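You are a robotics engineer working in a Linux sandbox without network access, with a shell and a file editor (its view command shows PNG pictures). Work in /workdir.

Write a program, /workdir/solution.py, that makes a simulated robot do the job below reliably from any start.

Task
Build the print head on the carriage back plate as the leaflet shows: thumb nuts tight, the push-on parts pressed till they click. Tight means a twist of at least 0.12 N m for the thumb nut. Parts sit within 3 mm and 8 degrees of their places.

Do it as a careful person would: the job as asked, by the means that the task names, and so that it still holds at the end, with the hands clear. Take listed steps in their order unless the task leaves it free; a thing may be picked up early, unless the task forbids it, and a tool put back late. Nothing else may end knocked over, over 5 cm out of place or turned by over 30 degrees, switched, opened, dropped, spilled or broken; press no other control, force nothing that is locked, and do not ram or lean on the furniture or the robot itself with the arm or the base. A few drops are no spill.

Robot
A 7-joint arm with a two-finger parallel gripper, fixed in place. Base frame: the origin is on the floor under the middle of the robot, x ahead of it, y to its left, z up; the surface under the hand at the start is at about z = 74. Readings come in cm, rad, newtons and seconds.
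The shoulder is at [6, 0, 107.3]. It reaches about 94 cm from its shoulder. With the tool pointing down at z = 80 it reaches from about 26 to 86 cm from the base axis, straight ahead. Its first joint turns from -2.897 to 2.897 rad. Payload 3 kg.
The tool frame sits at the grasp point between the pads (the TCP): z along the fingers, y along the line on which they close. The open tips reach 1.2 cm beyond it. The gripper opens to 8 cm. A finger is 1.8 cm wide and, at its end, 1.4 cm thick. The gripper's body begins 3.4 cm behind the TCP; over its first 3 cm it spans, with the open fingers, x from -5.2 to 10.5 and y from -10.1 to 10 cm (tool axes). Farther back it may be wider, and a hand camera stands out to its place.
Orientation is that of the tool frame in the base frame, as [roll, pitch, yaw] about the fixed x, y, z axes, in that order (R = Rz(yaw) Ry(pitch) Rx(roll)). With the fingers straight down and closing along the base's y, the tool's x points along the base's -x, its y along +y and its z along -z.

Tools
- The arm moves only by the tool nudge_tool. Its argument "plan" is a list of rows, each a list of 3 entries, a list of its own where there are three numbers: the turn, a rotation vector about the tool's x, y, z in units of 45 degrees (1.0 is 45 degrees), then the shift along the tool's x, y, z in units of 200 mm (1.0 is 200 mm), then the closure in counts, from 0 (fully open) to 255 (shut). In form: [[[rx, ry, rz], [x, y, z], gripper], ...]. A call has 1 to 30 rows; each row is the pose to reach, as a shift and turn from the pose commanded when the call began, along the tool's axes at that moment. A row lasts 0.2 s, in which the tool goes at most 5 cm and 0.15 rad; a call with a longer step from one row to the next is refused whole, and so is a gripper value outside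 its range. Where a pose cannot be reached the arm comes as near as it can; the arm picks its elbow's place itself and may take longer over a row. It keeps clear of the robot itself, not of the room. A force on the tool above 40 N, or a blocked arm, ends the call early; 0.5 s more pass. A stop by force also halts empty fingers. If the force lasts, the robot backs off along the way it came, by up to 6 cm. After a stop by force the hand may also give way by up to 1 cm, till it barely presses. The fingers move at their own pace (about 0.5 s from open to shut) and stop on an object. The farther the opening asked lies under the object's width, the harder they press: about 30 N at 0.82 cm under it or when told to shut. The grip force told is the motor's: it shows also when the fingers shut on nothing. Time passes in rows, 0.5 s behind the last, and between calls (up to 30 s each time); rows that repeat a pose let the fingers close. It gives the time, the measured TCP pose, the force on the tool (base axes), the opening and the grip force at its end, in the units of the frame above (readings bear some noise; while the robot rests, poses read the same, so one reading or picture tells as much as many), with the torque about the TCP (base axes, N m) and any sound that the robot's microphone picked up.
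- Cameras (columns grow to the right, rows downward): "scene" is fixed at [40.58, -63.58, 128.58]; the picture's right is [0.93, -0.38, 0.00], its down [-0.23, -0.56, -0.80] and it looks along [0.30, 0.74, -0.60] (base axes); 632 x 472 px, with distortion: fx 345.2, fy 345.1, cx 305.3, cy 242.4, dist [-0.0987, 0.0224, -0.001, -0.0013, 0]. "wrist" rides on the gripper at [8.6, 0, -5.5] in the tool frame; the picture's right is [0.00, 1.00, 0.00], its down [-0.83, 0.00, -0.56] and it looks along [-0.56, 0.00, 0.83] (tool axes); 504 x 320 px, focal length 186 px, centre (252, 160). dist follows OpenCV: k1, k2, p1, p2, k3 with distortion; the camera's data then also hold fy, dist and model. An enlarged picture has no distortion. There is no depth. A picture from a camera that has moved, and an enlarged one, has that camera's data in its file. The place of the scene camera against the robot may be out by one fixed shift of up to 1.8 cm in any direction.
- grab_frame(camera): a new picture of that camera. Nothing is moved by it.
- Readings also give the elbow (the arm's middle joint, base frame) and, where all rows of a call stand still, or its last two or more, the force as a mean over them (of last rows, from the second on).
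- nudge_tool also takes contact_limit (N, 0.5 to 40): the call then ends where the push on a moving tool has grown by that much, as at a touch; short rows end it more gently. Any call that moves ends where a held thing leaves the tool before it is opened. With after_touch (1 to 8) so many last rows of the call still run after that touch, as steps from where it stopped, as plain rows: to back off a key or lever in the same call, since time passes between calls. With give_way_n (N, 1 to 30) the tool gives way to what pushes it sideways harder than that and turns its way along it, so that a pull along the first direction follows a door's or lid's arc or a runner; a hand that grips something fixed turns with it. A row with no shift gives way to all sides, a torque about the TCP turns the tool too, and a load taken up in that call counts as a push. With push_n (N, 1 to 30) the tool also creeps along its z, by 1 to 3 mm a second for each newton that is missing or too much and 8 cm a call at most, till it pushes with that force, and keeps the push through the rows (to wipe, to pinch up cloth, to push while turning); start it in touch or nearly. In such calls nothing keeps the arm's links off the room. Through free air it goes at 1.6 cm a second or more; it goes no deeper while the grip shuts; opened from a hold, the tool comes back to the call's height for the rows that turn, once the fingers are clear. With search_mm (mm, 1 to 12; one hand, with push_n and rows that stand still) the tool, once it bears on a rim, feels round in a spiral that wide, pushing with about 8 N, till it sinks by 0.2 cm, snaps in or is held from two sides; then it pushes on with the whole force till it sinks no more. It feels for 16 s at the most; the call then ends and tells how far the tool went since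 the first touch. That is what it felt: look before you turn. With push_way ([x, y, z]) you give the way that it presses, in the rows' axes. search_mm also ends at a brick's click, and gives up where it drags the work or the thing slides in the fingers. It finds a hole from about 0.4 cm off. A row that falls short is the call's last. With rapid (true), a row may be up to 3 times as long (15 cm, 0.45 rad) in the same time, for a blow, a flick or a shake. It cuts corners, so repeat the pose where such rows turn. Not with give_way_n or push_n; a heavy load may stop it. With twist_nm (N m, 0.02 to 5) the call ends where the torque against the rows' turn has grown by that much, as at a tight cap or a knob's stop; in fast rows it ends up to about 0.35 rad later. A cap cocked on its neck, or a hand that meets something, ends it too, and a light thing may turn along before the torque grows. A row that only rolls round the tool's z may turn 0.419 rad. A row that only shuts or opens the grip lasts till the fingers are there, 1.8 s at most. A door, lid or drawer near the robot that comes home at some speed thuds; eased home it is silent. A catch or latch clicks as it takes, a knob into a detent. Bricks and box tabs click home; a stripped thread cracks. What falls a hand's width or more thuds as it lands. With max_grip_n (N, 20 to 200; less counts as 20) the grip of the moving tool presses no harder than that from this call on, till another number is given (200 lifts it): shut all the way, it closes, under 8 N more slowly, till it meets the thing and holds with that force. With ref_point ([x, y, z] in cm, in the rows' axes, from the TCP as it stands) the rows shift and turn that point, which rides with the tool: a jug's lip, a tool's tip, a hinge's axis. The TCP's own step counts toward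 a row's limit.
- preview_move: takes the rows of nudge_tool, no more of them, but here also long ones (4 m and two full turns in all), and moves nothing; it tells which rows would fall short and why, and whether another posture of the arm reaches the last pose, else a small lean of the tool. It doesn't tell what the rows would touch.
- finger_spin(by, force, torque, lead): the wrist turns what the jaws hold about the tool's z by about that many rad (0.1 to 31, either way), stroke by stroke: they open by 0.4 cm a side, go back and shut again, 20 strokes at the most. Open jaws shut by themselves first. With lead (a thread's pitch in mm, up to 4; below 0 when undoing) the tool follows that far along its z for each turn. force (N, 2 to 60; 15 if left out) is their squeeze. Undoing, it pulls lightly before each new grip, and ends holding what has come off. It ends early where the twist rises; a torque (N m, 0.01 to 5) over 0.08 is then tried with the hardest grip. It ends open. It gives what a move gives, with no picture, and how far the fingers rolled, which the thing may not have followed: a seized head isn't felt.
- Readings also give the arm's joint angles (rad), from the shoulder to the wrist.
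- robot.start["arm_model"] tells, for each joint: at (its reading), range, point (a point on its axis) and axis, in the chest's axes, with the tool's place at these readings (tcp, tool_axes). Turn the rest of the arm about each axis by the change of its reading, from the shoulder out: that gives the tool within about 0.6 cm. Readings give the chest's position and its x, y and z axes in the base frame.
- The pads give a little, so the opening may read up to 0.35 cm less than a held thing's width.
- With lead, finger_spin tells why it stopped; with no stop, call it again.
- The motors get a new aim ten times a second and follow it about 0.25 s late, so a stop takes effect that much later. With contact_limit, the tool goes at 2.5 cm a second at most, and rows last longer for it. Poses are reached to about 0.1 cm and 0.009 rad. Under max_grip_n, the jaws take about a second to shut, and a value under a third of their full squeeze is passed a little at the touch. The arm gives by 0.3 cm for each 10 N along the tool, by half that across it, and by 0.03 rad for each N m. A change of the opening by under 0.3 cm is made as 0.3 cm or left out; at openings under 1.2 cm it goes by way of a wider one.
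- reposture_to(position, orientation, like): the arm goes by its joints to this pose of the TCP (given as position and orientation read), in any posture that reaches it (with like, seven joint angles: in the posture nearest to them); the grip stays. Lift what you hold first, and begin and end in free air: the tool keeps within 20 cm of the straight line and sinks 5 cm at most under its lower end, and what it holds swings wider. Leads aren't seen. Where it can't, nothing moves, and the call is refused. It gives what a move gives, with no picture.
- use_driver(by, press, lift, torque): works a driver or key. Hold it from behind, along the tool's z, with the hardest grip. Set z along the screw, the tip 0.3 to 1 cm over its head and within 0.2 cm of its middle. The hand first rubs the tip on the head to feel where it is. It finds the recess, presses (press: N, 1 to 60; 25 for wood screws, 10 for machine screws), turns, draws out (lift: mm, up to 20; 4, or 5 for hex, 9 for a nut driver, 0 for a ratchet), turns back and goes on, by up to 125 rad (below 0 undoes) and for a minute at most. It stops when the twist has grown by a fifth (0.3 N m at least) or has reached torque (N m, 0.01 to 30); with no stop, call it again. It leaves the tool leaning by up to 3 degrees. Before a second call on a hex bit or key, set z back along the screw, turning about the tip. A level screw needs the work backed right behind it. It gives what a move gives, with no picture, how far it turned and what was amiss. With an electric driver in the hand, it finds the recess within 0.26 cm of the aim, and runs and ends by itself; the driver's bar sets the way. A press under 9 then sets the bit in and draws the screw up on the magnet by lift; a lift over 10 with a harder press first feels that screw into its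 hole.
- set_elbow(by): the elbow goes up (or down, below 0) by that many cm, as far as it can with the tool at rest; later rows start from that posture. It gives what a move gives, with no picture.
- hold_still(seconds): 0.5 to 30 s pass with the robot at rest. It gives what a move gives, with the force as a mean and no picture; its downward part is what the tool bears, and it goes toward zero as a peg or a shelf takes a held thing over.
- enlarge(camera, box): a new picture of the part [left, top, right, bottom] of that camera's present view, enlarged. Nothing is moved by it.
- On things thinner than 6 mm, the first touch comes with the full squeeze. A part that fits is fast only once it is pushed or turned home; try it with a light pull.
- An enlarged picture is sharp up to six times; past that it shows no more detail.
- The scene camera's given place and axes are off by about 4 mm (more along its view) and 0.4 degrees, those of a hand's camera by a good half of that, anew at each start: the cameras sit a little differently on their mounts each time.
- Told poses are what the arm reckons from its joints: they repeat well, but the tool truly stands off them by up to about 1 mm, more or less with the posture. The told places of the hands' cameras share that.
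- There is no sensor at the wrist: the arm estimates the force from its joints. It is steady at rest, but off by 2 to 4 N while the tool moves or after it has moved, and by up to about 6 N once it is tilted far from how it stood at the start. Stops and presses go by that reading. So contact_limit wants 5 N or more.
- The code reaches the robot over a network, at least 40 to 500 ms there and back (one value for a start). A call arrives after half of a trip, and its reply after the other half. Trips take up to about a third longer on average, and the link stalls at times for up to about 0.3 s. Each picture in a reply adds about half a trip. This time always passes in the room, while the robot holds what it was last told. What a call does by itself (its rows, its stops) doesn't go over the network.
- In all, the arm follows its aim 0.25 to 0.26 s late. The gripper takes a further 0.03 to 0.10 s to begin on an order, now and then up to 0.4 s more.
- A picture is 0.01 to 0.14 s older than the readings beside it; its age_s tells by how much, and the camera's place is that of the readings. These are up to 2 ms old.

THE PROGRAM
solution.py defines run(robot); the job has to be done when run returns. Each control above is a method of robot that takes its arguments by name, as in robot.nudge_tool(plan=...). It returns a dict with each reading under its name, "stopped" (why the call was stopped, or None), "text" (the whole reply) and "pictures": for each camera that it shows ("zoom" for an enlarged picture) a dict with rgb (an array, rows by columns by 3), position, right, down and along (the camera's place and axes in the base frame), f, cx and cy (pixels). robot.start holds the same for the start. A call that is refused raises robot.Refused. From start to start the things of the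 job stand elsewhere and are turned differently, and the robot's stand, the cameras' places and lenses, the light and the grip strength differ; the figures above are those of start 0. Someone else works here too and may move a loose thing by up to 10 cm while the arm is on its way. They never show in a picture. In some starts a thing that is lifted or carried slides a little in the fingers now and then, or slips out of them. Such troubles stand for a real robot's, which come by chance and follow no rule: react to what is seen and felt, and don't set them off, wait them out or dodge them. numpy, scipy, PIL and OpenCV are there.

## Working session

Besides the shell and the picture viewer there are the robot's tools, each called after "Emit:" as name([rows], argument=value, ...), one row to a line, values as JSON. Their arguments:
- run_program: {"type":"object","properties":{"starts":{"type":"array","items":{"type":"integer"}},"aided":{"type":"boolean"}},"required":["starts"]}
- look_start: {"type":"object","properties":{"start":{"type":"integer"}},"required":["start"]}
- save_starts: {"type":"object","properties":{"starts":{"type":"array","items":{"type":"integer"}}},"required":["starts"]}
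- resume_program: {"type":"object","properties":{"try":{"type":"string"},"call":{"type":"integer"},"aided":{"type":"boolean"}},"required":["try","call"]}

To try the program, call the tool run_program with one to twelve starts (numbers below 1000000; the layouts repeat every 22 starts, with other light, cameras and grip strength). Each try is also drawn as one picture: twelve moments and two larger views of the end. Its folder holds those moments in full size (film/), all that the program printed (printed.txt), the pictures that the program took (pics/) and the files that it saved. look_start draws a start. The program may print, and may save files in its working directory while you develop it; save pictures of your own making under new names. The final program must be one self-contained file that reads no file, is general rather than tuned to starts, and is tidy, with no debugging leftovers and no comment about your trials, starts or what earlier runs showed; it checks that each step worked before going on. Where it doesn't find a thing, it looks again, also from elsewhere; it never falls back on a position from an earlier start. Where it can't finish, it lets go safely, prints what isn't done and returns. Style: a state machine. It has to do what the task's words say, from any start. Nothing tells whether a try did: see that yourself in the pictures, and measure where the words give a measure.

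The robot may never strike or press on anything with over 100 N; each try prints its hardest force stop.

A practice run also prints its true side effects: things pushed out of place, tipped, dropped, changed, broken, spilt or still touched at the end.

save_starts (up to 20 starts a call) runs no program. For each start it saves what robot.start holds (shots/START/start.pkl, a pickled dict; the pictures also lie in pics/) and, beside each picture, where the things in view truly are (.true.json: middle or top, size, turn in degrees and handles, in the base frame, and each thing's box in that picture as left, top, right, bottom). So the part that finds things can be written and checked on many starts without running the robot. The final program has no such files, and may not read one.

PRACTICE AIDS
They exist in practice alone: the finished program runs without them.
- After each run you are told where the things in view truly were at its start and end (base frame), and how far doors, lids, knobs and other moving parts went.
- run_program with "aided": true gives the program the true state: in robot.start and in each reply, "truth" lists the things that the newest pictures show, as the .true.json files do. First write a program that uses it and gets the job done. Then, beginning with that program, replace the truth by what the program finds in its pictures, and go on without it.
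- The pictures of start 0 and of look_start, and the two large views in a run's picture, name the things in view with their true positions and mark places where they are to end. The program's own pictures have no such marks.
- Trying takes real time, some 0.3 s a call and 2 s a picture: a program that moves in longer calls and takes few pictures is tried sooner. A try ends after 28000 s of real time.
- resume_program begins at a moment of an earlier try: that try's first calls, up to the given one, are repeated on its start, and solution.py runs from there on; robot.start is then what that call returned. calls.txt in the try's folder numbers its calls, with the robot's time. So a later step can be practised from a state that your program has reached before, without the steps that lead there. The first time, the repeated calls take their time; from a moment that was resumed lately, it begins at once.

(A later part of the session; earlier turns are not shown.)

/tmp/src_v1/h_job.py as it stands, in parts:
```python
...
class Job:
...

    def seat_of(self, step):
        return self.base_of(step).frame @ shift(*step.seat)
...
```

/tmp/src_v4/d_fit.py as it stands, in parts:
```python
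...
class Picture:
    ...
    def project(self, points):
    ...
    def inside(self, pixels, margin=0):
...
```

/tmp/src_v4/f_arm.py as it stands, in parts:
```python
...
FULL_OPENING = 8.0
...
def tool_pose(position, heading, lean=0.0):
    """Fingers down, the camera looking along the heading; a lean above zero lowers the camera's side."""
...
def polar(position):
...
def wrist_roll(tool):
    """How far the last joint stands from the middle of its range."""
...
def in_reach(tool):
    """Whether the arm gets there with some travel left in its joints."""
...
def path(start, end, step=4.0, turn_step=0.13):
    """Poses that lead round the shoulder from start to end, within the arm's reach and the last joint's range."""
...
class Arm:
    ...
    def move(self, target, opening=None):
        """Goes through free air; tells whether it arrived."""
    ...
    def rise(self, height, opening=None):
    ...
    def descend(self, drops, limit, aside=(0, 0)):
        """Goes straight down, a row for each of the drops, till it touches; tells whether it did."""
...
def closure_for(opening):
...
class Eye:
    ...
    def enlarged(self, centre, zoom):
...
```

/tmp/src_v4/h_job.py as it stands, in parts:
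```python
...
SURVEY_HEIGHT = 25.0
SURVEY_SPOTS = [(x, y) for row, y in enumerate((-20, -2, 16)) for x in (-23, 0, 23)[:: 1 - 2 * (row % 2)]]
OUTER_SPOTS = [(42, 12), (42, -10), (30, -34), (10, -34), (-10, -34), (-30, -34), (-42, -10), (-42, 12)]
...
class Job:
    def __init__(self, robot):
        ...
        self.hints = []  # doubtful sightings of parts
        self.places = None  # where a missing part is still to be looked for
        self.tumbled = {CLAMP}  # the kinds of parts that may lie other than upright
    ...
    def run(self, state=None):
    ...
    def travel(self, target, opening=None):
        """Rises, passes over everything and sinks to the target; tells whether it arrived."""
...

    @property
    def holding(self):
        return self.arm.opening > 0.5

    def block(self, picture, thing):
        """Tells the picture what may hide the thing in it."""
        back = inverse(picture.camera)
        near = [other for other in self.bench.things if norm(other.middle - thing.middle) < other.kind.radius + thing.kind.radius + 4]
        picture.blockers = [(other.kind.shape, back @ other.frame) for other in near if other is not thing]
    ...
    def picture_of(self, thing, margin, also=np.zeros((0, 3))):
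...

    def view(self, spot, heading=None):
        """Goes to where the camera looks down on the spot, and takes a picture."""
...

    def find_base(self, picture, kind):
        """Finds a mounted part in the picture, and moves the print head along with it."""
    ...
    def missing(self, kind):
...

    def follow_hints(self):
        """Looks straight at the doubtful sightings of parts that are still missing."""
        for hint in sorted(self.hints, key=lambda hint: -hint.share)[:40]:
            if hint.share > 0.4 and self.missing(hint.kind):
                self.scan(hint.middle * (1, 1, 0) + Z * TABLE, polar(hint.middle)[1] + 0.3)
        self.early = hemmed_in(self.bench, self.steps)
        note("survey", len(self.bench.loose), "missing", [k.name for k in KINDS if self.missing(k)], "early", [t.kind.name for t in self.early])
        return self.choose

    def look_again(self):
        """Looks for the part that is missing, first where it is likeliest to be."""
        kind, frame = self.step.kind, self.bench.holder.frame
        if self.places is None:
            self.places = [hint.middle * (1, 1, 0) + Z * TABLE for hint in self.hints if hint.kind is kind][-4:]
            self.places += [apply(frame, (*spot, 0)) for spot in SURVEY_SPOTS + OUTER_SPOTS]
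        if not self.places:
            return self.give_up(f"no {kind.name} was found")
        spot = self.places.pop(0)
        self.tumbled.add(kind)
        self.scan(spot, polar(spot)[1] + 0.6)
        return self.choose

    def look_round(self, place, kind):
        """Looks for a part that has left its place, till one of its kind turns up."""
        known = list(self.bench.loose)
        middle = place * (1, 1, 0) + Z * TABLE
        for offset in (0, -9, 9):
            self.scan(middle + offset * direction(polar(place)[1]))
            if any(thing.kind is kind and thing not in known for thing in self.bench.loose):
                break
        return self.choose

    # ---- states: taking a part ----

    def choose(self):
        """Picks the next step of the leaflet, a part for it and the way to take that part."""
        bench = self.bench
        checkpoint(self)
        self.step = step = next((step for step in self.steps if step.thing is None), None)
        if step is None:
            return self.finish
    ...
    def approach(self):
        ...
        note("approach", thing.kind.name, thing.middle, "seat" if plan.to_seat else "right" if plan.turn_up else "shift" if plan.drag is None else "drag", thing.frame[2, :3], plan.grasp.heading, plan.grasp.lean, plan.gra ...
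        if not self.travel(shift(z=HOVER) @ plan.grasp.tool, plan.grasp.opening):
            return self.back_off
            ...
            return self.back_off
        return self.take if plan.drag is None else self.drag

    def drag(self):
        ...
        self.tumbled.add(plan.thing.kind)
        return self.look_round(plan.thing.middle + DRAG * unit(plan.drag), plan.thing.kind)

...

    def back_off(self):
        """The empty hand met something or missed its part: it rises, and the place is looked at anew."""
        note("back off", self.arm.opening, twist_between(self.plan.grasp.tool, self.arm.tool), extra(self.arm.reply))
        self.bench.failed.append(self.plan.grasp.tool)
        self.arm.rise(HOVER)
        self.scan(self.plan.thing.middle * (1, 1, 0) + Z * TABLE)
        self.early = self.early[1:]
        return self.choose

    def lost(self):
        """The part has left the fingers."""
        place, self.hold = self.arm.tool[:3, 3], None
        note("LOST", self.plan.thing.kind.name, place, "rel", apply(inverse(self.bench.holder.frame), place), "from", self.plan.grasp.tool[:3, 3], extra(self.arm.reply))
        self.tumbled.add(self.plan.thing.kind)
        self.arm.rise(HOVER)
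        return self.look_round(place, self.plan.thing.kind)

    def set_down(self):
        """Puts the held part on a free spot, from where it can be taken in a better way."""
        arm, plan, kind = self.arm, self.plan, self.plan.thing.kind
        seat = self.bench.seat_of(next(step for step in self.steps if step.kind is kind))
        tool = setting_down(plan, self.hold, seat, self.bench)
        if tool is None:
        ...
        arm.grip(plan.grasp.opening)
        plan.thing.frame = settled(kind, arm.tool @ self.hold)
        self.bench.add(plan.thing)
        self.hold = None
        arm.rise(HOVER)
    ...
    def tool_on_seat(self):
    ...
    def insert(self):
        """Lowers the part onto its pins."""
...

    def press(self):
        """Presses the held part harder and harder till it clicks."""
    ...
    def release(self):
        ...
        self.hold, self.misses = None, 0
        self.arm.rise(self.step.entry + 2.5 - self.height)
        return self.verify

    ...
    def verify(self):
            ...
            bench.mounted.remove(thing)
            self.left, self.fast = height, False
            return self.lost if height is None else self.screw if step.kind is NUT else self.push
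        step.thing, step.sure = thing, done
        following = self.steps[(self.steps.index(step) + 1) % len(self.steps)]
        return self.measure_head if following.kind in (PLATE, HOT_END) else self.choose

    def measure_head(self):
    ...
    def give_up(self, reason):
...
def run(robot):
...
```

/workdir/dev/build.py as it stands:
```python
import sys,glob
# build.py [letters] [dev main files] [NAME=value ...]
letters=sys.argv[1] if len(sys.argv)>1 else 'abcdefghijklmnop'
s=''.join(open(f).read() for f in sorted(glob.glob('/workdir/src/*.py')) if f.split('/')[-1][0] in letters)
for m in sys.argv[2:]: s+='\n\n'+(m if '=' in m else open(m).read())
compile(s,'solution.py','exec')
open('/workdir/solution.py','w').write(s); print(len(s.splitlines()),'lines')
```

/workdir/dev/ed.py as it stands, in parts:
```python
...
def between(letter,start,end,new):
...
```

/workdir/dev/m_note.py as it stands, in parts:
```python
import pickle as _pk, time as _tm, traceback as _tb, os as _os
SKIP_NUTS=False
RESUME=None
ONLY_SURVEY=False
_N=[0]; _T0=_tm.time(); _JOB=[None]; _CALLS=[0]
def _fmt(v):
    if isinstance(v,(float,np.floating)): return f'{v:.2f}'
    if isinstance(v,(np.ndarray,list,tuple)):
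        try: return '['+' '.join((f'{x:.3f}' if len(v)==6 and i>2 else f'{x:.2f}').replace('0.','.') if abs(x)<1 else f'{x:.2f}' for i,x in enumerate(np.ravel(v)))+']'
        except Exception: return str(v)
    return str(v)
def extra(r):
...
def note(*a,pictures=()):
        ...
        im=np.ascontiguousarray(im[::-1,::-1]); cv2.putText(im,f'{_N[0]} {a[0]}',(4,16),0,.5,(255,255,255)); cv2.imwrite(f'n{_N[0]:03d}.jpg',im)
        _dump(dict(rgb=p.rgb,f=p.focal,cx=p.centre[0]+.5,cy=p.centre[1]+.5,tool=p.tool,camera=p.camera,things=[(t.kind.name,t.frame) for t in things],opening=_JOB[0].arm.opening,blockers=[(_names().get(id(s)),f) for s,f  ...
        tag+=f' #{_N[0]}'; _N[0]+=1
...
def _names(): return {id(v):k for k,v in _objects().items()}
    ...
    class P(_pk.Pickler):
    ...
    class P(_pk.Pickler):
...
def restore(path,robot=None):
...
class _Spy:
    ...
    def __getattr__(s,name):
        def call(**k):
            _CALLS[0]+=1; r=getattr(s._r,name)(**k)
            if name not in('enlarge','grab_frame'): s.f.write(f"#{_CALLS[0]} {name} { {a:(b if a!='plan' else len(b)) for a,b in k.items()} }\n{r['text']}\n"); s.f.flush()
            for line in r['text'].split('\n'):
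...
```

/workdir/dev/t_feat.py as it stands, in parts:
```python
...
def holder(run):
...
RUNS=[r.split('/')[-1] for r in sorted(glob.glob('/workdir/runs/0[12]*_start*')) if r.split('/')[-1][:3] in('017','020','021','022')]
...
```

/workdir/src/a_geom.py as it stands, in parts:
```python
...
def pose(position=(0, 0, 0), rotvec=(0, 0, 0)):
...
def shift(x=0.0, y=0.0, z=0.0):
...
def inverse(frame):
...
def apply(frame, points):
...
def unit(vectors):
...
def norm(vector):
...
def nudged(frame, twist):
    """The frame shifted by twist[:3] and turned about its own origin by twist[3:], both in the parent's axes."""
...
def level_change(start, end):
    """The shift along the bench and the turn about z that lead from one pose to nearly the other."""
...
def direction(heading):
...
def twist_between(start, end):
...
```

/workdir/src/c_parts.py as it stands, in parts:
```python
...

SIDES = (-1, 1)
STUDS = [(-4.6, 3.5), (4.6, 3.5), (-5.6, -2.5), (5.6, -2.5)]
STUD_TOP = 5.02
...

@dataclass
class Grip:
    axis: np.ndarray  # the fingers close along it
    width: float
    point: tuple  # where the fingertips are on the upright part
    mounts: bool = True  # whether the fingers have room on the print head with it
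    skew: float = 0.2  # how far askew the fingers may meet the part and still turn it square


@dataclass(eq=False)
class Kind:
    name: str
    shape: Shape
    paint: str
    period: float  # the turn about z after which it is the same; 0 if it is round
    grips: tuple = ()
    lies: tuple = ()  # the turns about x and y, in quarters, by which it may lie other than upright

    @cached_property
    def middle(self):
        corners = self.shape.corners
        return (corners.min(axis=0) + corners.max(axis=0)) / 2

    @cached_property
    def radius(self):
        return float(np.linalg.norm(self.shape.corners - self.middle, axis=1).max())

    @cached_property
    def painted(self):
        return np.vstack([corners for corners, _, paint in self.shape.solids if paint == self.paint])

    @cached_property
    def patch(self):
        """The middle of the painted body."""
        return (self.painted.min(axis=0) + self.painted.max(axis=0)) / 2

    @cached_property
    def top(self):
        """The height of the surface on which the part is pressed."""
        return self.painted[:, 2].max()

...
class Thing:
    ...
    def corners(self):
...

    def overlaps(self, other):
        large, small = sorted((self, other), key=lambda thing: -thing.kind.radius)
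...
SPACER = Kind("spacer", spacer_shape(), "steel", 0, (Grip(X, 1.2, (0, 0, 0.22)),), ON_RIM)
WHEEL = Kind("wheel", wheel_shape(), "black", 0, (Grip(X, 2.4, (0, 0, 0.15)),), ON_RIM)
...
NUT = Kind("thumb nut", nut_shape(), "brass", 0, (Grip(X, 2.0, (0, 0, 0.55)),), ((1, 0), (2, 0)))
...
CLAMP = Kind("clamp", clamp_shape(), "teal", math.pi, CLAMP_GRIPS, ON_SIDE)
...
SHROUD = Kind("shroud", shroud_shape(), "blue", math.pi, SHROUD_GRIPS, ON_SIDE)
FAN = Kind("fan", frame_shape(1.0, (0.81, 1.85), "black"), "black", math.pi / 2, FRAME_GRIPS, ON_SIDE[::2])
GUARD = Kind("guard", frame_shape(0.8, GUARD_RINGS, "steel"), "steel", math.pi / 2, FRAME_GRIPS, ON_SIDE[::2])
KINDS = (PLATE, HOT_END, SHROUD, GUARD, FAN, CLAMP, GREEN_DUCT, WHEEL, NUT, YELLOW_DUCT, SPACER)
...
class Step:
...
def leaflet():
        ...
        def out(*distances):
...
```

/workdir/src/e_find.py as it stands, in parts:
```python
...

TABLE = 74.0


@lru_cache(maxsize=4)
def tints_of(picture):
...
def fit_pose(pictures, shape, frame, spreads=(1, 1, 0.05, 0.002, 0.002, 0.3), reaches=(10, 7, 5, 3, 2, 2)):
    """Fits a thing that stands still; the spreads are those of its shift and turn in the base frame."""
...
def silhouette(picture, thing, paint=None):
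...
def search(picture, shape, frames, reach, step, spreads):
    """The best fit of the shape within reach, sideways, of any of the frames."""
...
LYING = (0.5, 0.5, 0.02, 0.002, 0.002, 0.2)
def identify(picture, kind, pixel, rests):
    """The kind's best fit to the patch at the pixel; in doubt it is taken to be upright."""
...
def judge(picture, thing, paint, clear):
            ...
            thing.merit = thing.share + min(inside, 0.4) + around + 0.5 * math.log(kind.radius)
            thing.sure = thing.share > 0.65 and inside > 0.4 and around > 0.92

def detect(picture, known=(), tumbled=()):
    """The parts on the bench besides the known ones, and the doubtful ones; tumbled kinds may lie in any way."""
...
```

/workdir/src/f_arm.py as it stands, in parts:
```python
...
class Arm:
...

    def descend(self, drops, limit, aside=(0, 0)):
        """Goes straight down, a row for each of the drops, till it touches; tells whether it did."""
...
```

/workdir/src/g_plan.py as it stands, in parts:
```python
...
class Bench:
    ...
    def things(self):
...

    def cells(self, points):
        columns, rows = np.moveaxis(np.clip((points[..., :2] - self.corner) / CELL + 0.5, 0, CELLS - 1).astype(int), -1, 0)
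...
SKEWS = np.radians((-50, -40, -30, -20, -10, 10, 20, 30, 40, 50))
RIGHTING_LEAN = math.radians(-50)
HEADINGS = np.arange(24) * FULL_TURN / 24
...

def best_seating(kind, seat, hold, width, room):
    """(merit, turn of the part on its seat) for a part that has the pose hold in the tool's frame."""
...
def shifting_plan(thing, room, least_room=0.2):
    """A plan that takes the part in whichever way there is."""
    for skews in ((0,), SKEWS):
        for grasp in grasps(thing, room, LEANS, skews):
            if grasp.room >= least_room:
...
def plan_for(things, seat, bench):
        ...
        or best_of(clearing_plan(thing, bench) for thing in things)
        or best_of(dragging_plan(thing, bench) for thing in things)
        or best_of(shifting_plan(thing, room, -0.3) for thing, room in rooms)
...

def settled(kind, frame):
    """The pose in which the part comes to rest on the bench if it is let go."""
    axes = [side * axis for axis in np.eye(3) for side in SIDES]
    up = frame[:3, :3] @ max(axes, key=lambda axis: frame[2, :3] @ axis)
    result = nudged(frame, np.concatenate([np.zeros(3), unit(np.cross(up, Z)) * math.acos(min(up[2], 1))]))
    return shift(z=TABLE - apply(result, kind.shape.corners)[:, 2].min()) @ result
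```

```bash
cd /workdir && python3 - <<'E'
import sys; sys.path.insert(0,'dev'); from ed import *
sub('e','''thing.sure = thing.share > 0.65 and inside > 0.4 and around > 0.92''','''thing.sure = thing.share > max(0.65, 1.1 - inside) and around > 0.92''')
# ---- planning
between('g','@dataclass\nclass Grasp:','def best_seating','''@dataclass
class Grasp:
    grip: Grip
    heading: float
    lean: float
    skew: float  # the angle by which the closing fingers turn the part
    tool: np.ndarray
    room: float = 0.0
    merit: float = 0.0

    @property
    def opening(self):
        return self.grip.width / math.cos(self.skew) + 2.8 * abs(math.tan(self.skew)) + SPARE_OPENING


def hand_over(point, heading, lean):
    """The pose of the tool above the point at which the fingertips are on its level."""
    return tool_pose(point + Z * (1.2 * math.cos(lean) + 0.9 * abs(math.sin(lean))), heading, lean)


def tips_on(thing, grip, lean):
    """Where the fingertips take a part that lies level."""
    tips = apply(thing.frame, grip.point)
    if thing.upright:
        return tips
    low, high = thing.corners[:, 2].min(), thing.corners[:, 2].max()
    middle = thing.kind.middle.copy()
    if lean == RIGHTING_LEAN:
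        middle[2] = max(middle[2], thing.kind.top - 0.5)
    return np.append((tips if grip.axis[2] else apply(thing.frame, middle))[:2], max(low + 0.15, high - 1.7))


def headings_for(thing, grip):
    """The headings of the hand at which the fingers close along the grip's axis, on a part that lies level."""
    if not thing.kind.period and abs(thing.frame[2, 2]) > 0.5:
        return HEADINGS
    axis = thing.frame[:3, :3] @ grip.axis if thing.kind.period else np.cross(thing.frame[:3, 2], Z)
    return [math.atan2(axis[1], axis[0]) + side * math.pi / 2 for side in SIDES] if abs(axis[2]) < 0.5 else []


def grasps(thing, room, leans, skews=(0,), lifts=(0,)):
    """All ways within reach to take the thing, the best first; lifts make the fingers take it higher up."""
    tilt, up = thing.tilt, thing.up
    level = Thing(thing.kind, inverse(tilt) @ thing.frame)
    top = apply(level.frame, thing.kind.painted)[:, 2].max()
    found = []
    for grip in thing.kind.grips:
        for heading, lean, skew, lift in product(headings_for(level, grip), leans, skews, lifts):
            tips = tips_on(level, grip, lean) + Z * lift
            grasp = Grasp(grip, heading + skew, lean, skew, tilt @ hand_over(tips, heading + skew, lean))
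            if abs(skew) > grip.skew or grasp.opening > FULL_OPENING or (lift and tips[2] > top - 0.35):
                continue
            if in_reach(grasp.tool) and in_reach(shift(*HOVER * up) @ grasp.tool):
                failures = sum(norm(twist_between(tool, grasp.tool) * (1, 1, 1, 3, 3, 3)) < 1 for tool in room.bench.failed)
                ways = (0, 1.5, HOVER) if up[2] < 0.99 else (0,)
                grasp.room = min(room.for_hand(shift(*way * up) @ grasp.tool, grasp.opening) for way in ways) if failures < 2 else -math.inf
                effort = 0.6 * math.acos(min(-grasp.tool[2, 2], 1)) + abs(skew) + 0.5 * lift + 0.06 * abs(wrist_roll(grasp.tool))
                grasp.merit = min(grasp.room, 1.0) + 0.3 * room.sight(grasp.tool, thing.middle) - effort - 0.5 * failures
                found.append(grasp)
    return sorted(found, key=lambda grasp: -grasp.merit)


''')
sub('g','''    for skews in ((0,), SKEWS):
        for grasp in grasps(thing, room, LEANS, skews):''','''    for skews, lifts in (((0,), (0,)), ((0,), LIFTS), (SKEWS, (0,))):
        for grasp in grasps(thing, room, LEANS, skews, lifts):''')
sub('g','RIGHTING_LEAN = math','LIFTS = (0.4, 0.7, 1.0)\nRIGHTING_LEAN = math')
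between('g','def settled(kind',None,'''def settled(kind, frame):
    """The pose in which the part comes to rest on the bench if it is let go."""
    level = inverse(Thing(kind, frame).tilt) @ frame
    return shift(z=TABLE - apply(level, kind.shape.corners)[:, 2].min()) @ level
''')
sub('c','''    def overlaps(self, other):''','''    @property
    def perched(self):
        """Whether it lies askew or on top of something."""
        return self.up[2] < 0.995 or self.corners[:, 2].min() > TABLE + 0.25

    def overlaps(self, other):''')
sub('e','TABLE = 74.0\n\n\n','\n')
sub('c','SIDES = (-1, 1)\n','TABLE = 74.0\nSIDES = (-1, 1)\n')
sub('g','''        or best_of(dragging_plan(thing, bench) for thing in things)''','''        or best_of(dragging_plan(thing, bench) for thing in things if not thing.perched)''')
# ---- arm
between('f','    def descend(self','    def press(self','''    def descend(self, drops, limit, aside=(0, 0), up=Z):
        """Goes down in a straight line, a row for each of the drops, till it touches; tells whether it did."""
        start = shift(*aside) @ self.aim
        if not self.follow([shift(*-drop * up) @ start for drop in drops], contact_limit=limit):
            self.aim = shift(*up * ((self.tool - start)[:3, 3] @ up)) @ start
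        return self.stopped

''')
# ---- job
between('h','    def view(self','    def find_base','''    def go_to_see(self, spot, heading, height, slant):
        """Goes to where the camera looks down on the spot; tells whether it got there."""
        room = Room(self.bench)
        for lean, way in product(np.radians((0, 7, 14, 21, 28)), (heading, polar(spot)[1])):
            tool = tool_pose((0, 0, 0), way, lean)
            tool[:3, 3] = spot + height * (Z - math.tan(slant + lean) * direction(way)) - (tool @ self.eye.mount)[:3, 3]
            if in_reach(tool) and room.for_hand(tool, FULL_OPENING) > 1 and self.travel(tool, FULL_OPENING):
                return True
        return False

    def scan(self, spot, heading):
        """Looks at the bench round the spot and brings the list of loose parts up to date."""
        bench = self.bench
        if not self.go_to_see(np.append(spot[:2], TABLE), heading, SURVEY_HEIGHT, 0.27):
            return None
        picture = self.eye.enlarged((252, 88), 1.8)
        for thing in list(bench.loose):
            if picture.inside(picture.project(thing.corners), 4).all():
                self.block(picture, thing)
                fit = fit_pose([picture], thing.kind.shape, thing.frame, LYING, (4, 3, 2, 2))
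                if fit.share < 0.45 and fit.counts[0] > 30:
                    note("gone", thing.kind.name, thing.middle, fit.share)
                    bench.loose.remove(thing)
                    self.tumbled.add(thing.kind)
        picture.blockers = []
        found, hints = detect(picture, bench.sure_things, self.tumbled)
        note("scan", spot, [(t.kind.name, t.middle.round(1).tolist(), round(t.share, 2)) for t in found], [(t.kind.name, t.middle[:2].round().tolist(), round(t.share, 2)) for t in hints if t.share > 0.5], pictures=[(picture, found)])
        for thing in found:
            bench.add(thing)
        self.hints += hints
        bench.record(picture)
        return picture

    def examine(self, place, sought):
        """Looks at the place from close by and from three sides; gives the sought part if it lies there in any way."""
        kind = sought.kind
        pictures = []
        for angle in (-1.1, 0.3, 1.7):
            if self.go_to_see(place, polar(place)[1] + angle, 13 + 0.5 * kind.radius, 0.5):
                pictures.append(self.eye.on([place], max(1.3 * kind.radius, 4.5)))
                self.block(pictures[-1], Thing(kind, pose(place)), self.bench.sure_things)
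        if len(pictures) < 2:
            return None
        thing = fit_anyhow(pictures, kind, place, sought.frame)
        paint = max(painted(picture, kind.paint)[silhouette(picture, thing, kind.paint)].mean() for picture in pictures)
        note("examine", kind.name, place, thing.share, paint, thing.middle, thing.frame[2, :3], thing.corners[:, 2].min(), pictures=[(picture, [thing]) for picture in pictures])
        return thing if thing.share > 0.6 and paint > 0.25 and thing.corners[:, 2].min() > TABLE - 0.4 else None

''')
sub('h','''    def block(self, picture, thing):
        """Tells the picture what may hide the thing in it."""
        back = inverse(picture.camera)
        near = [other for other in self.bench.things if norm''','''    def block(self, picture, thing, others=None):
        """Tells the picture what may hide the thing in it."""
        back = inverse(picture.camera)
        near = [other for other in others or self.bench.things if norm''')
sub('g','''    def seat_of(self, step):''','''    @property
    def sure_things(self):
        return [thing for thing in self.things if thing.sure]

    def seat_of(self, step):''')
between('h','    def follow_hints(self','    # ---- states: taking a part','''    def follow_hints(self):
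        """Looks straight at the doubtful parts, and at what might be a part that is still missing."""
        for hint in self.bench.loose + sorted(self.hints, key=lambda hint: -hint.share)[:40]:
            if (hint in self.bench.loose and not hint.sure) or (hint.merit == 0 and hint.share > 0.4 and self.missing(hint.kind)):
                self.scan(hint.middle, polar(hint.middle)[1] + 0.3)
        self.early = hemmed_in(self.bench, self.steps)
        note("survey", len(self.bench.loose), "missing", [k.name for k in KINDS if self.missing(k)], "early", [t.kind.name for t in self.early])
        return self.choose

    def look_again(self):
        """Looks for the part that is missing, first where it is likeliest to be."""
        kind, frame = self.step.kind, self.bench.holder.frame
        self.tumbled.add(kind)
        if self.places is None:
            hints = sorted((hint for hint in self.hints if hint.kind is kind), key=lambda hint: -hint.share)
            self.places = [hint.middle for hint in hints[:3]] + [apply(frame, (*spot, 0)) for spot in SURVEY_SPOTS + OUTER_SPOTS]
        if not self.places:
            return self.give_up(f"no {kind.name} was found")
        self.sought = Thing(kind, shift(*self.places.pop(0) - frame[:3, 3]) @ frame)
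        return self.look_round

    def look_round(self):
        """Looks for the sought part round where it was last: on the bench, and then on top of other things."""
        bench, kind, middle = self.bench, self.sought.kind, self.sought.middle
        known, azimuth = bench.sure_things, polar(middle)[1]
        pictures = []
        for offset, angle in ((0, 0.3), (-5, -0.8), (5, 1.4)):
            pictures.append(self.scan(middle + offset * direction(azimuth), azimuth + angle))
            if any(thing.kind is kind and thing not in known for thing in bench.sure_things):
                return self.choose
        places = likely_places(list(filter(None, pictures)), kind, bench.sure_things, middle)
        note("likely", kind.name, [place.round(1).tolist() for place in places[:5]])
        for place in [place for place in places if bench.may_hold(place)][:3]:
            thing = self.examine(place, self.sought)
            if thing:
                bench.add(thing)
                self.early.insert(0, thing)
                break
        return self.choose

    def seek(self, kind, frame):
        self.sought = Thing(kind, frame)
        return self.look_round

''')
sub('g','''    def cells(self, points):''','''    def may_hold(self, point):
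        """Whether a part could lie with its middle at the point, which is neither in the air nor deep in furniture."""
        row, column = self.cells(point)
        near = self.heights()[max(row - 10, 0) : row + 11, max(column - 10, 0) : column + 11]
        return near.min() < 4.4 + 5 * self.free[row, column] and point[2] - TABLE < near.max() + 3

    def cells(self, points):''')
sub('h','''        self.places = None  # where''','''        self.sought = None  # a part that has left its place, as it was last
        self.places = None  # where''')
between('h','        if not self.travel(shift(z=HOVER) @ plan.grasp.tool','        return self.take if plan.drag','''        if not self.travel(shift(*HOVER * thing.up) @ plan.grasp.tool, plan.grasp.opening):
            return self.back_off
        picture = self.picture_of(thing, max(5.5 - kind.radius, 1.5))
        angles = (0, -0.08, 0.08) if kind.period or not thing.upright else (0,)
        frames = [nudged(thing.frame, np.array([0, 0, 0, 0, 0, angle])) for angle in angles]
        fit = search(picture, kind.shape, frames, 0.8, 0.08, (0.5, 0.5, 0.04, 0.005, 0.005, 0.2))
        note("close look", fit.share, twist_between(thing.frame, fit.frame), pictures=[(picture, [Thing(thing.kind, fit.frame)])])
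        if (fit.share < 0.75 or kind in self.tumbled) and not thing.perched:
            other = identify(picture, kind, picture.project(apply(fit.frame, kind.patch)), kind.rests)
            same = norm(other.middle - apply(fit.frame, kind.middle)) < 0.2 and abs(other.frame[2, 2] - fit.frame[2, 2]) < 0.1
            if other.share > max(fit.share + (0.04 if kind in self.tumbled and not same else 0.1), 0.6):
                note("lies otherwise", other.share, twist_between(fit.frame, other.frame), pictures=[(picture, [other])])
                thing.frame = other.frame
                return self.choose
        if fit.share < 0.58:
            self.bench.loose.remove(thing)
            return self.seek(kind, thing.frame)
        tool = level_change(thing.frame, fit.frame) @ plan.grasp.tool
        thing.frame = fit.frame
        self.plan = replace(plan, grasp=replace(plan.grasp, tool=tool))
        if not self.arm.move(shift(*(HOVER - 1) * thing.up) @ tool) or self.arm.descend(np.linspace(0, HOVER - 1, 7)[1:], 12, up=thing.up):
            return self.back_off
''')
sub('h','''        return self.look_round(plan.thing.middle + DRAG * unit(plan.drag), plan.thing.kind)''','''        return self.seek(plan.thing.kind, shift(*DRAG * unit(plan.drag)) @ plan.thing.frame)''')
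between('h','    def back_off(self','    def set_down(self','''    def back_off(self):
        """The empty hand met something or missed its part: it rises, and the part is looked for anew."""
        thing = self.plan.thing
        note("back off", self.arm.opening, twist_between(self.plan.grasp.tool, self.arm.tool), extra(self.arm.reply))
        self.bench.failed.append(self.plan.grasp.tool)
        self.arm.move(shift(*HOVER * thing.up) @ self.arm.aim)
        self.bench.loose.remove(thing)
        self.tumbled.add(thing.kind)
        return self.seek(thing.kind, thing.frame)

    def lost(self):
        """The part has left the fingers, perhaps onto its pins."""
        frame = self.arm.tool @ self.hold
        note("LOST", self.plan.thing.kind.name, frame[:3, 3], "rel", apply(inverse(self.bench.holder.frame), frame[:3, 3]), "from", self.plan.grasp.tool[:3, 3], extra(self.arm.reply))
        if self.plan.to_seat and norm((frame - self.bench.seat_of(self.step))[:2, 3]) < 0.7:
            self.goal = self.tool_on_seat()
            return self.release
        self.hold = None
        self.tumbled.add(self.plan.thing.kind)
        return self.seek(self.plan.thing.kind, frame)

''')
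sub('h','''        plan.thing.frame = settled(kind, arm.tool @ self.hold)
        self.bench.add(plan.thing)
''','''        self.bench.add(Thing(kind, settled(kind, arm.tool @ self.hold)))
''')
sub('h','''        self.arm.rise(self.step.entry + 2.5 - self.height)
        return self.verify''','''        self.arm.rise(max(self.step.entry + 2.5 - self.height, 0))
        return self.verify''')
sub('h','''            self.left, self.fast = height, False
            return self.lost if height is None else self.screw if step.kind is NUT else self.push
''','''            self.left, self.fast = height, False
            if height is None:
                self.tumbled.add(step.kind)
                return self.seek(step.kind, thing.frame)
            return self.screw if step.kind is NUT else self.push
''')
# ---- harness
sub('dev/m_note.py',"ONLY_SURVEY=False\n","ONLY_SURVEY=False\nDROPS=0.0\nON_JIG=0.8\nDROP_KINDS=None\n_DROPPED=set()\n_RNG=[]\n")
sub('dev/m_note.py',"            _CALLS[0]+=1; r=getattr(s._r,name)(**k)\n","""            job=_JOB[0]; cut=None
            if DROPS and name=='nudge_tool' and job.hold is not None and 'contact_limit' not in k and len(k['plan'])>2 and _sys._getframe(4).f_code.co_name=='carry' and job.steps.index(job.step) not in _DROPPED:
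                if not _RNG: _RNG.append(np.random.default_rng(int(abs(s.start['position'][0])*1000)+int(_tm.time())))
                g=_RNG[0]; _DROPPED.add(job.steps.index(job.step))
                if g.random()<DROPS and (DROP_KINDS is None or job.step.kind.name in DROP_KINDS):
                    rel=[apply(inverse(job.bench.holder.frame)@job.arm.aim,np.array(row[1])*20) for row in k['plan']]
                    on=[i for i,p in enumerate(rel) if abs(p[0])<8.5+job.step.kind.radius*.5 and abs(p[1]-.5)<5+job.step.kind.radius*.5]
                    cut=int(g.choice(on[:max(1,len(on)-1)])) if on and g.random()<ON_JIG else int(g.integers(len(rel)))
                    rows=(k['plan']+k['plan'][-1:]*2)[:cut+3]; wide=closure_for(job.arm.opening+0.5)
                    _CALLS[0]+=1; s._r.nudge_tool(plan=[[a,b,wide if i>=cut else c] for i,(a,b,c) in enumerate(rows)])
                    k=dict(plan=[[[0,0,0],[0,0,0],255]])
            _CALLS[0]+=1; r=getattr(s._r,name)(**k)
            if cut is not None: r=dict(r,stopped='injected drop')
""")
sub('dev/m_note.py',"import pickle as _pk,","import sys as _sys, pickle as _pk,")
sub('dev/m_note.py',"blockers=[(_names()","truth=_TRUTH.get(id(p.rgb)),blockers=[(_names()")
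sub('dev/m_note.py',"_RNG=[]\n","_RNG=[]\n_TRUTH={}\n")
sub('dev/m_note.py',"            if cut is not None:","            if name=='enlarge' and 'truth' in r: _TRUTH[id(r['pictures']['zoom']['rgb'])]=r['truth']\n            if cut is not None:")
E
grep -n "self.scan(\|look_round(\|self.view(" src/h_job.py; python3 dev/build.py abcdefgh dev/m_note.py
cat > dev/t_sim.py <<'E'
# offline: plan the whole job from the first checkpoint of each run, with no physics
exec(open('/workdir/dev/t_feat.py').read().split("def features")[0])
def simulate(job,out):
    b=job.bench; early=hemmed_in(b,job.steps)
    for step in job.steps:
        for tries in range(8):
            if step.thing: break
            early=[t for t in early if t in b.loose]; plan=None
            while early and not plan:
                plan=plan_for(early[:1],None,b); early.pop(0)
            plan=plan or plan_for([t for t in b.loose if t.kind is step.kind],b.seat_of(step),b)
            if not plan: out.append('NO PLAN '+step.kind.name); return
            t=plan.thing; g=plan.grasp; b.loose.remove(t)
            if plan.drag is not None: b.add(Thing(t.kind,shift(*DRAG*unit(plan.drag))@t.frame)); out.append(f'DRAG {t.kind.name} lean {g.lean:.2f} room {g.room}')
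            elif plan.to_seat: step.thing=Thing(step.kind,b.seat_of(step)); b.mounted.append(step.thing)
            else:
                tool=setting_down(plan,plan.hold,b.seat_of(next(s for s in job.steps if s.kind is t.kind)),b)
                if tool is None: out.append('NO ROOM '+t.kind.name); return
                b.add(Thing(t.kind,settled(t.kind,tool@plan.hold)))
                if not plan.turn_up: out.append(f"{t.kind.name}{'' if t.kind is step.kind else '*'}"+(f' l{g.lean:.2f}' if abs(g.lean)>.3 else '')+(f' SKEW{g.skew:.2f}' if g.skew else '')+(f' r{g.room:.1f}' if g.room<.6 else ''))
        if not step.thing: out.append('LOOP '+step.kind.name); return
def one(run):
    f=sorted(glob.glob(f'/workdir/runs/{run}/state*.z'),key=lambda f:int(f.split('state')[1][:-2]))[0]
    job=restore(f); job.steps=leaflet(); job.bench._raise_furniture(); out=[]
    if run=='021_start14':
        for t in job.bench.loose:
            if t.kind is GUARD and t.middle[0]>70: t.kind=FAN
    for k in KINDS:
        L=sorted([t for t in job.bench.loose if t.kind is k],key=lambda t:-t.share)
        for t in L[sum(s.kind is k for s in job.steps):]: job.bench.loose.remove(t)
    t0=time.time(); simulate(job,out)
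    return f"{run} {time.time()-t0:.0f}s: "+'; '.join(out)
runs=[r for r in RUNS if glob.glob(f'/workdir/runs/{r}/state*.z')]; runs=list({r.split('start')[1]:r for r in runs}.values())
if len(sys.argv)>1 and sys.argv[1]=='go':
    from multiprocessing import Pool
    import __main__; __main__.one=one; one.__module__='__main__'
    with Pool(2) as P: print('\n'.join(P.map(one,runs,1)))
E
time OMP_NUM_THREADS=1 python3 dev/t_sim.py go
```

```text
211:        pictures = [self.scan(apply(frame, (*spot, 0)), yaw_of(frame) + math.pi / 2) for spot in SURVEY_SPOTS]
223:                self.scan(hint.middle, polar(hint.middle)[1] + 0.3)
240:    def look_round(self):
246:            pictures.append(self.scan(middle + offset * direction(azimuth), azimuth + angle))
2264 lines
017_start0 5s: thumb nut; shroud*; hot end l0.49; clamp; green duct
017_start1 3s: thumb nut; hot end; clamp; yellow duct; green duct; shroud l-0.38
017_start3 3s: thumb nut; yellow duct; guard l-0.63 SKEW0.35
017_start4 4s: wheel l-0.49; clamp l0.49 r0.2
017_start6 4s: spacer; wheel l-0.63; thumb nut l-0.38; thumb nut l-0.38; shroud*; hot end l-0.49 SKEW0.87; clamp; green duct
021_start9 2s: spacer r0.2; NO PLAN spacer
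021_start10 3s: hot end* SKEW0.87 r0.0; spacer; thumb nut; clamp; yellow duct l0.38 r0.2; fan l0.38; guard
020_start11 2s: spacer; clamp; shroud; fan l0.38 r0.4
020_start2 2s: thumb nut l-0.63; clamp l-0.63; green duct; guard l-0.38
021_start5 2s: spacer; hot end; fan
020_start7 2s: clamp* r-0.3; green duct; fan
020_start8 1s: NO PLAN wheel
021_start12 3s: clamp; clamp; clamp; clamp; clamp; clamp; clamp; clamp; LOOP clamp
021_start13 2s: clamp; yellow duct; green duct
021_start14 2s: spacer; clamp; yellow duct; green duct; fan
022_start15 4s: hot end*; spacer; wheel l0.38; thumb nut; thumb nut; clamp; yellow duct; green duct l0.38; fan
022_start16 2s: thumb nut; clamp; yellow duct
022_start17 2s: spacer; wheel l-0.49; thumb nut l0.38; clamp; shroud
022_start18 3s: spacer; wheel l-0.49; clamp; yellow duct; NO PLAN shroud
022_start19 3s: clamp; green duct; fan
real	0m30.816s
user	0m49.136s
sys	0m0.967s
```

```bash
cd /workdir && cat > /tmp/t.py <<'E'
exec(open('/workdir/dev/t_sim.py').read())
for run in('021_start12','022_start18','020_start8','021_start9'):
    f=sorted(glob.glob(f'/workdir/runs/{run}/state*.z'),key=lambda f:int(f.split('state')[1][:-2]))[0]
    job=restore(f); b=job.bench
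    print(run,len(b.loose),[(t.kind.name,t.middle.round(0).tolist(),round(t.share,2)) for t in b.loose if t.kind in({'2':CLAMP,'9':SPACER}.get(run[-1]),) or run[-2:]=='18' and t.kind is SHROUD or run[-2:]=='t8' and t.kind is WHEEL])
    if run[-2:]=='12':
        t=[t for t in b.loose if t.kind is CLAMP][0]; seat=b.seat_of(job.steps[14])
        for i in range(3):
            plan=plan_for([t],seat,b); print(t.frame[2,:3],plan.turn_up,plan.grasp.grip,plan.grasp.lean); b.loose.remove(t)
            tool=setting_down(plan,plan.hold,seat,b); t=Thing(CLAMP,settled(CLAMP,tool@plan.hold)); b.add(t)
E
python3 /tmp/t.py; grep -h "survey" runs/022_*/log.txt runs/020_start8/log.txt
```

```text
021_start12 20 [('clamp', [73.0, -4.0, 74.0], 0.59)]
[0. 1. 0.] False Grip(axis=array([0., 0., 1.]), width=2.58, point=(-1.7, 0, 1.29), mounts=False, skew=0.36) 0.13962634015954636
[0. 1. 0.] True Grip(axis=array([1., 0., 0.]), width=4.48, point=(0, 0, 1.6), mounts=True, skew=0.2) -0.8726646259971648
[-0. -0.  1.] False Grip(axis=array([1., 0., 0.]), width=4.48, point=(0, 0, 1.6), mounts=True, skew=0.2) 0.0
022_start18 22 [('shroud', [87.0, 7.0, 76.0], 0.76)]
020_start8 20 [('wheel', [49.0, 31.0, 75.0], 0.86), ('wheel', [65.0, 26.0, 75.0], 0.76), ('wheel', [69.0, 18.0, 75.0], 0.78)]
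021_start9 23 [('spacer', [33.0, 52.0, 74.0], 0.83), ('spacer', [39.0, 58.0, 75.0], 0.92), ('spacer', [37.0, 65.0, 75.0], 0.87), ('spacer', [14.0, 110.0, 75.0], 0.61), ('spacer', [46.0, 69.0, 75.0], 0.77), ('spacer', [57.0, 66.0, 75.0], 0.78), ('spacer', [67.0, 57.0, 75.0], 0.6)]
47 survey 22 missing [] early []
38 survey 20 missing [] early []
48 survey 20 missing [] early []
55 survey 22 missing [] early ['spacer', 'spacer']
46 survey 20 missing [] early []
52 survey 20 missing ['wheel'] early []
```

```bash
cd /workdir && grep -h "shroud" runs/022_start18/log.txt | cut -c1-330; cat > /tmp/t.py <<'E'
exec(open('/workdir/dev/t_sim.py').read())
for run in('021_start12',):
    f=sorted(glob.glob(f'/workdir/runs/{run}/state*.z'),key=lambda f:int(f.split('state')[1][:-2]))[0]
    job=restore(f); b=job.bench
    t=[t for t in b.loose if t.kind is CLAMP][0]; seat=b.seat_of(job.steps[14])
    for i in range(2):
        plan=plan_for([t],seat,b); b.loose.remove(t)
        tool=setting_down(plan,plan.hold,seat,b); t=Thing(CLAMP,settled(CLAMP,tool@plan.hold)); b.add(t)
    print(t.frame); room=Room(b,[t])
    for g in grasps(t,room,LEANS[:1]): print(g.grip.mounts,g.room,g.heading,best_seating(CLAMP,seat,Plan(t,g,True).hold,4.48,room))
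E
python3 /tmp/t.py; n=$(grep shroud runs/022_start18/log.txt | grep -o "#[0-9]*" | tr -d '#' | head -3); python3 dev/mont.py /tmp/m.png 2 1.2 $(for i in $n; do printf "runs/022_start18/n%03d.jpg " $i; done) runs/022_start18/map.png
```

```text
49 scan [76.52 8.49 73.98] [('green duct', [70.5, 16.1, 75.1], 0.86), ('spacer', [82.8, 12.6, 74.6], 0.73)] [('hot end', [70.0, -9.0], 0.54), ('shroud', [87.0, 7.0], 0.72), ('spacer', [83.0, -2.0], 0.46)] #8
55 scan [86.84 7.48 74.00] [('shroud', [86.9, 7.3, 76.3], 0.76), ('spacer', [88.2, 12.1, 74.6], 0.6), ('spacer', [100.2, -2.4, 74.6], 0.61)] [('spacer', [91.0, 12.0], 0.55), ('spacer', [93.0, 12.0], 0.42), ('spacer', [100.0, 13.0], 0.42), ('spacer', [83.0, 13.0], 0.43), ('spacer', [83.0, -3.0], 0.42), ('spacer', [107.0, 1.0], 0.
[[ -0.99  -0.11  -0.    48.62]
 [  0.11  -0.99  -0.   -15.39]
 [ -0.    -0.     1.    74.  ]
 [  0.     0.     0.     1.  ]]
False 1.4 -0.10570988519738655 (np.float64(0.8412312407972016), np.float64(0.0))
True 1.4 1.46508644159751 (np.float64(0.8016891265232701), np.float64(3.141592653589793))
True 1.4 4.606679095187303 (np.float64(0.8016891265233085), np.float64(0.0))
```

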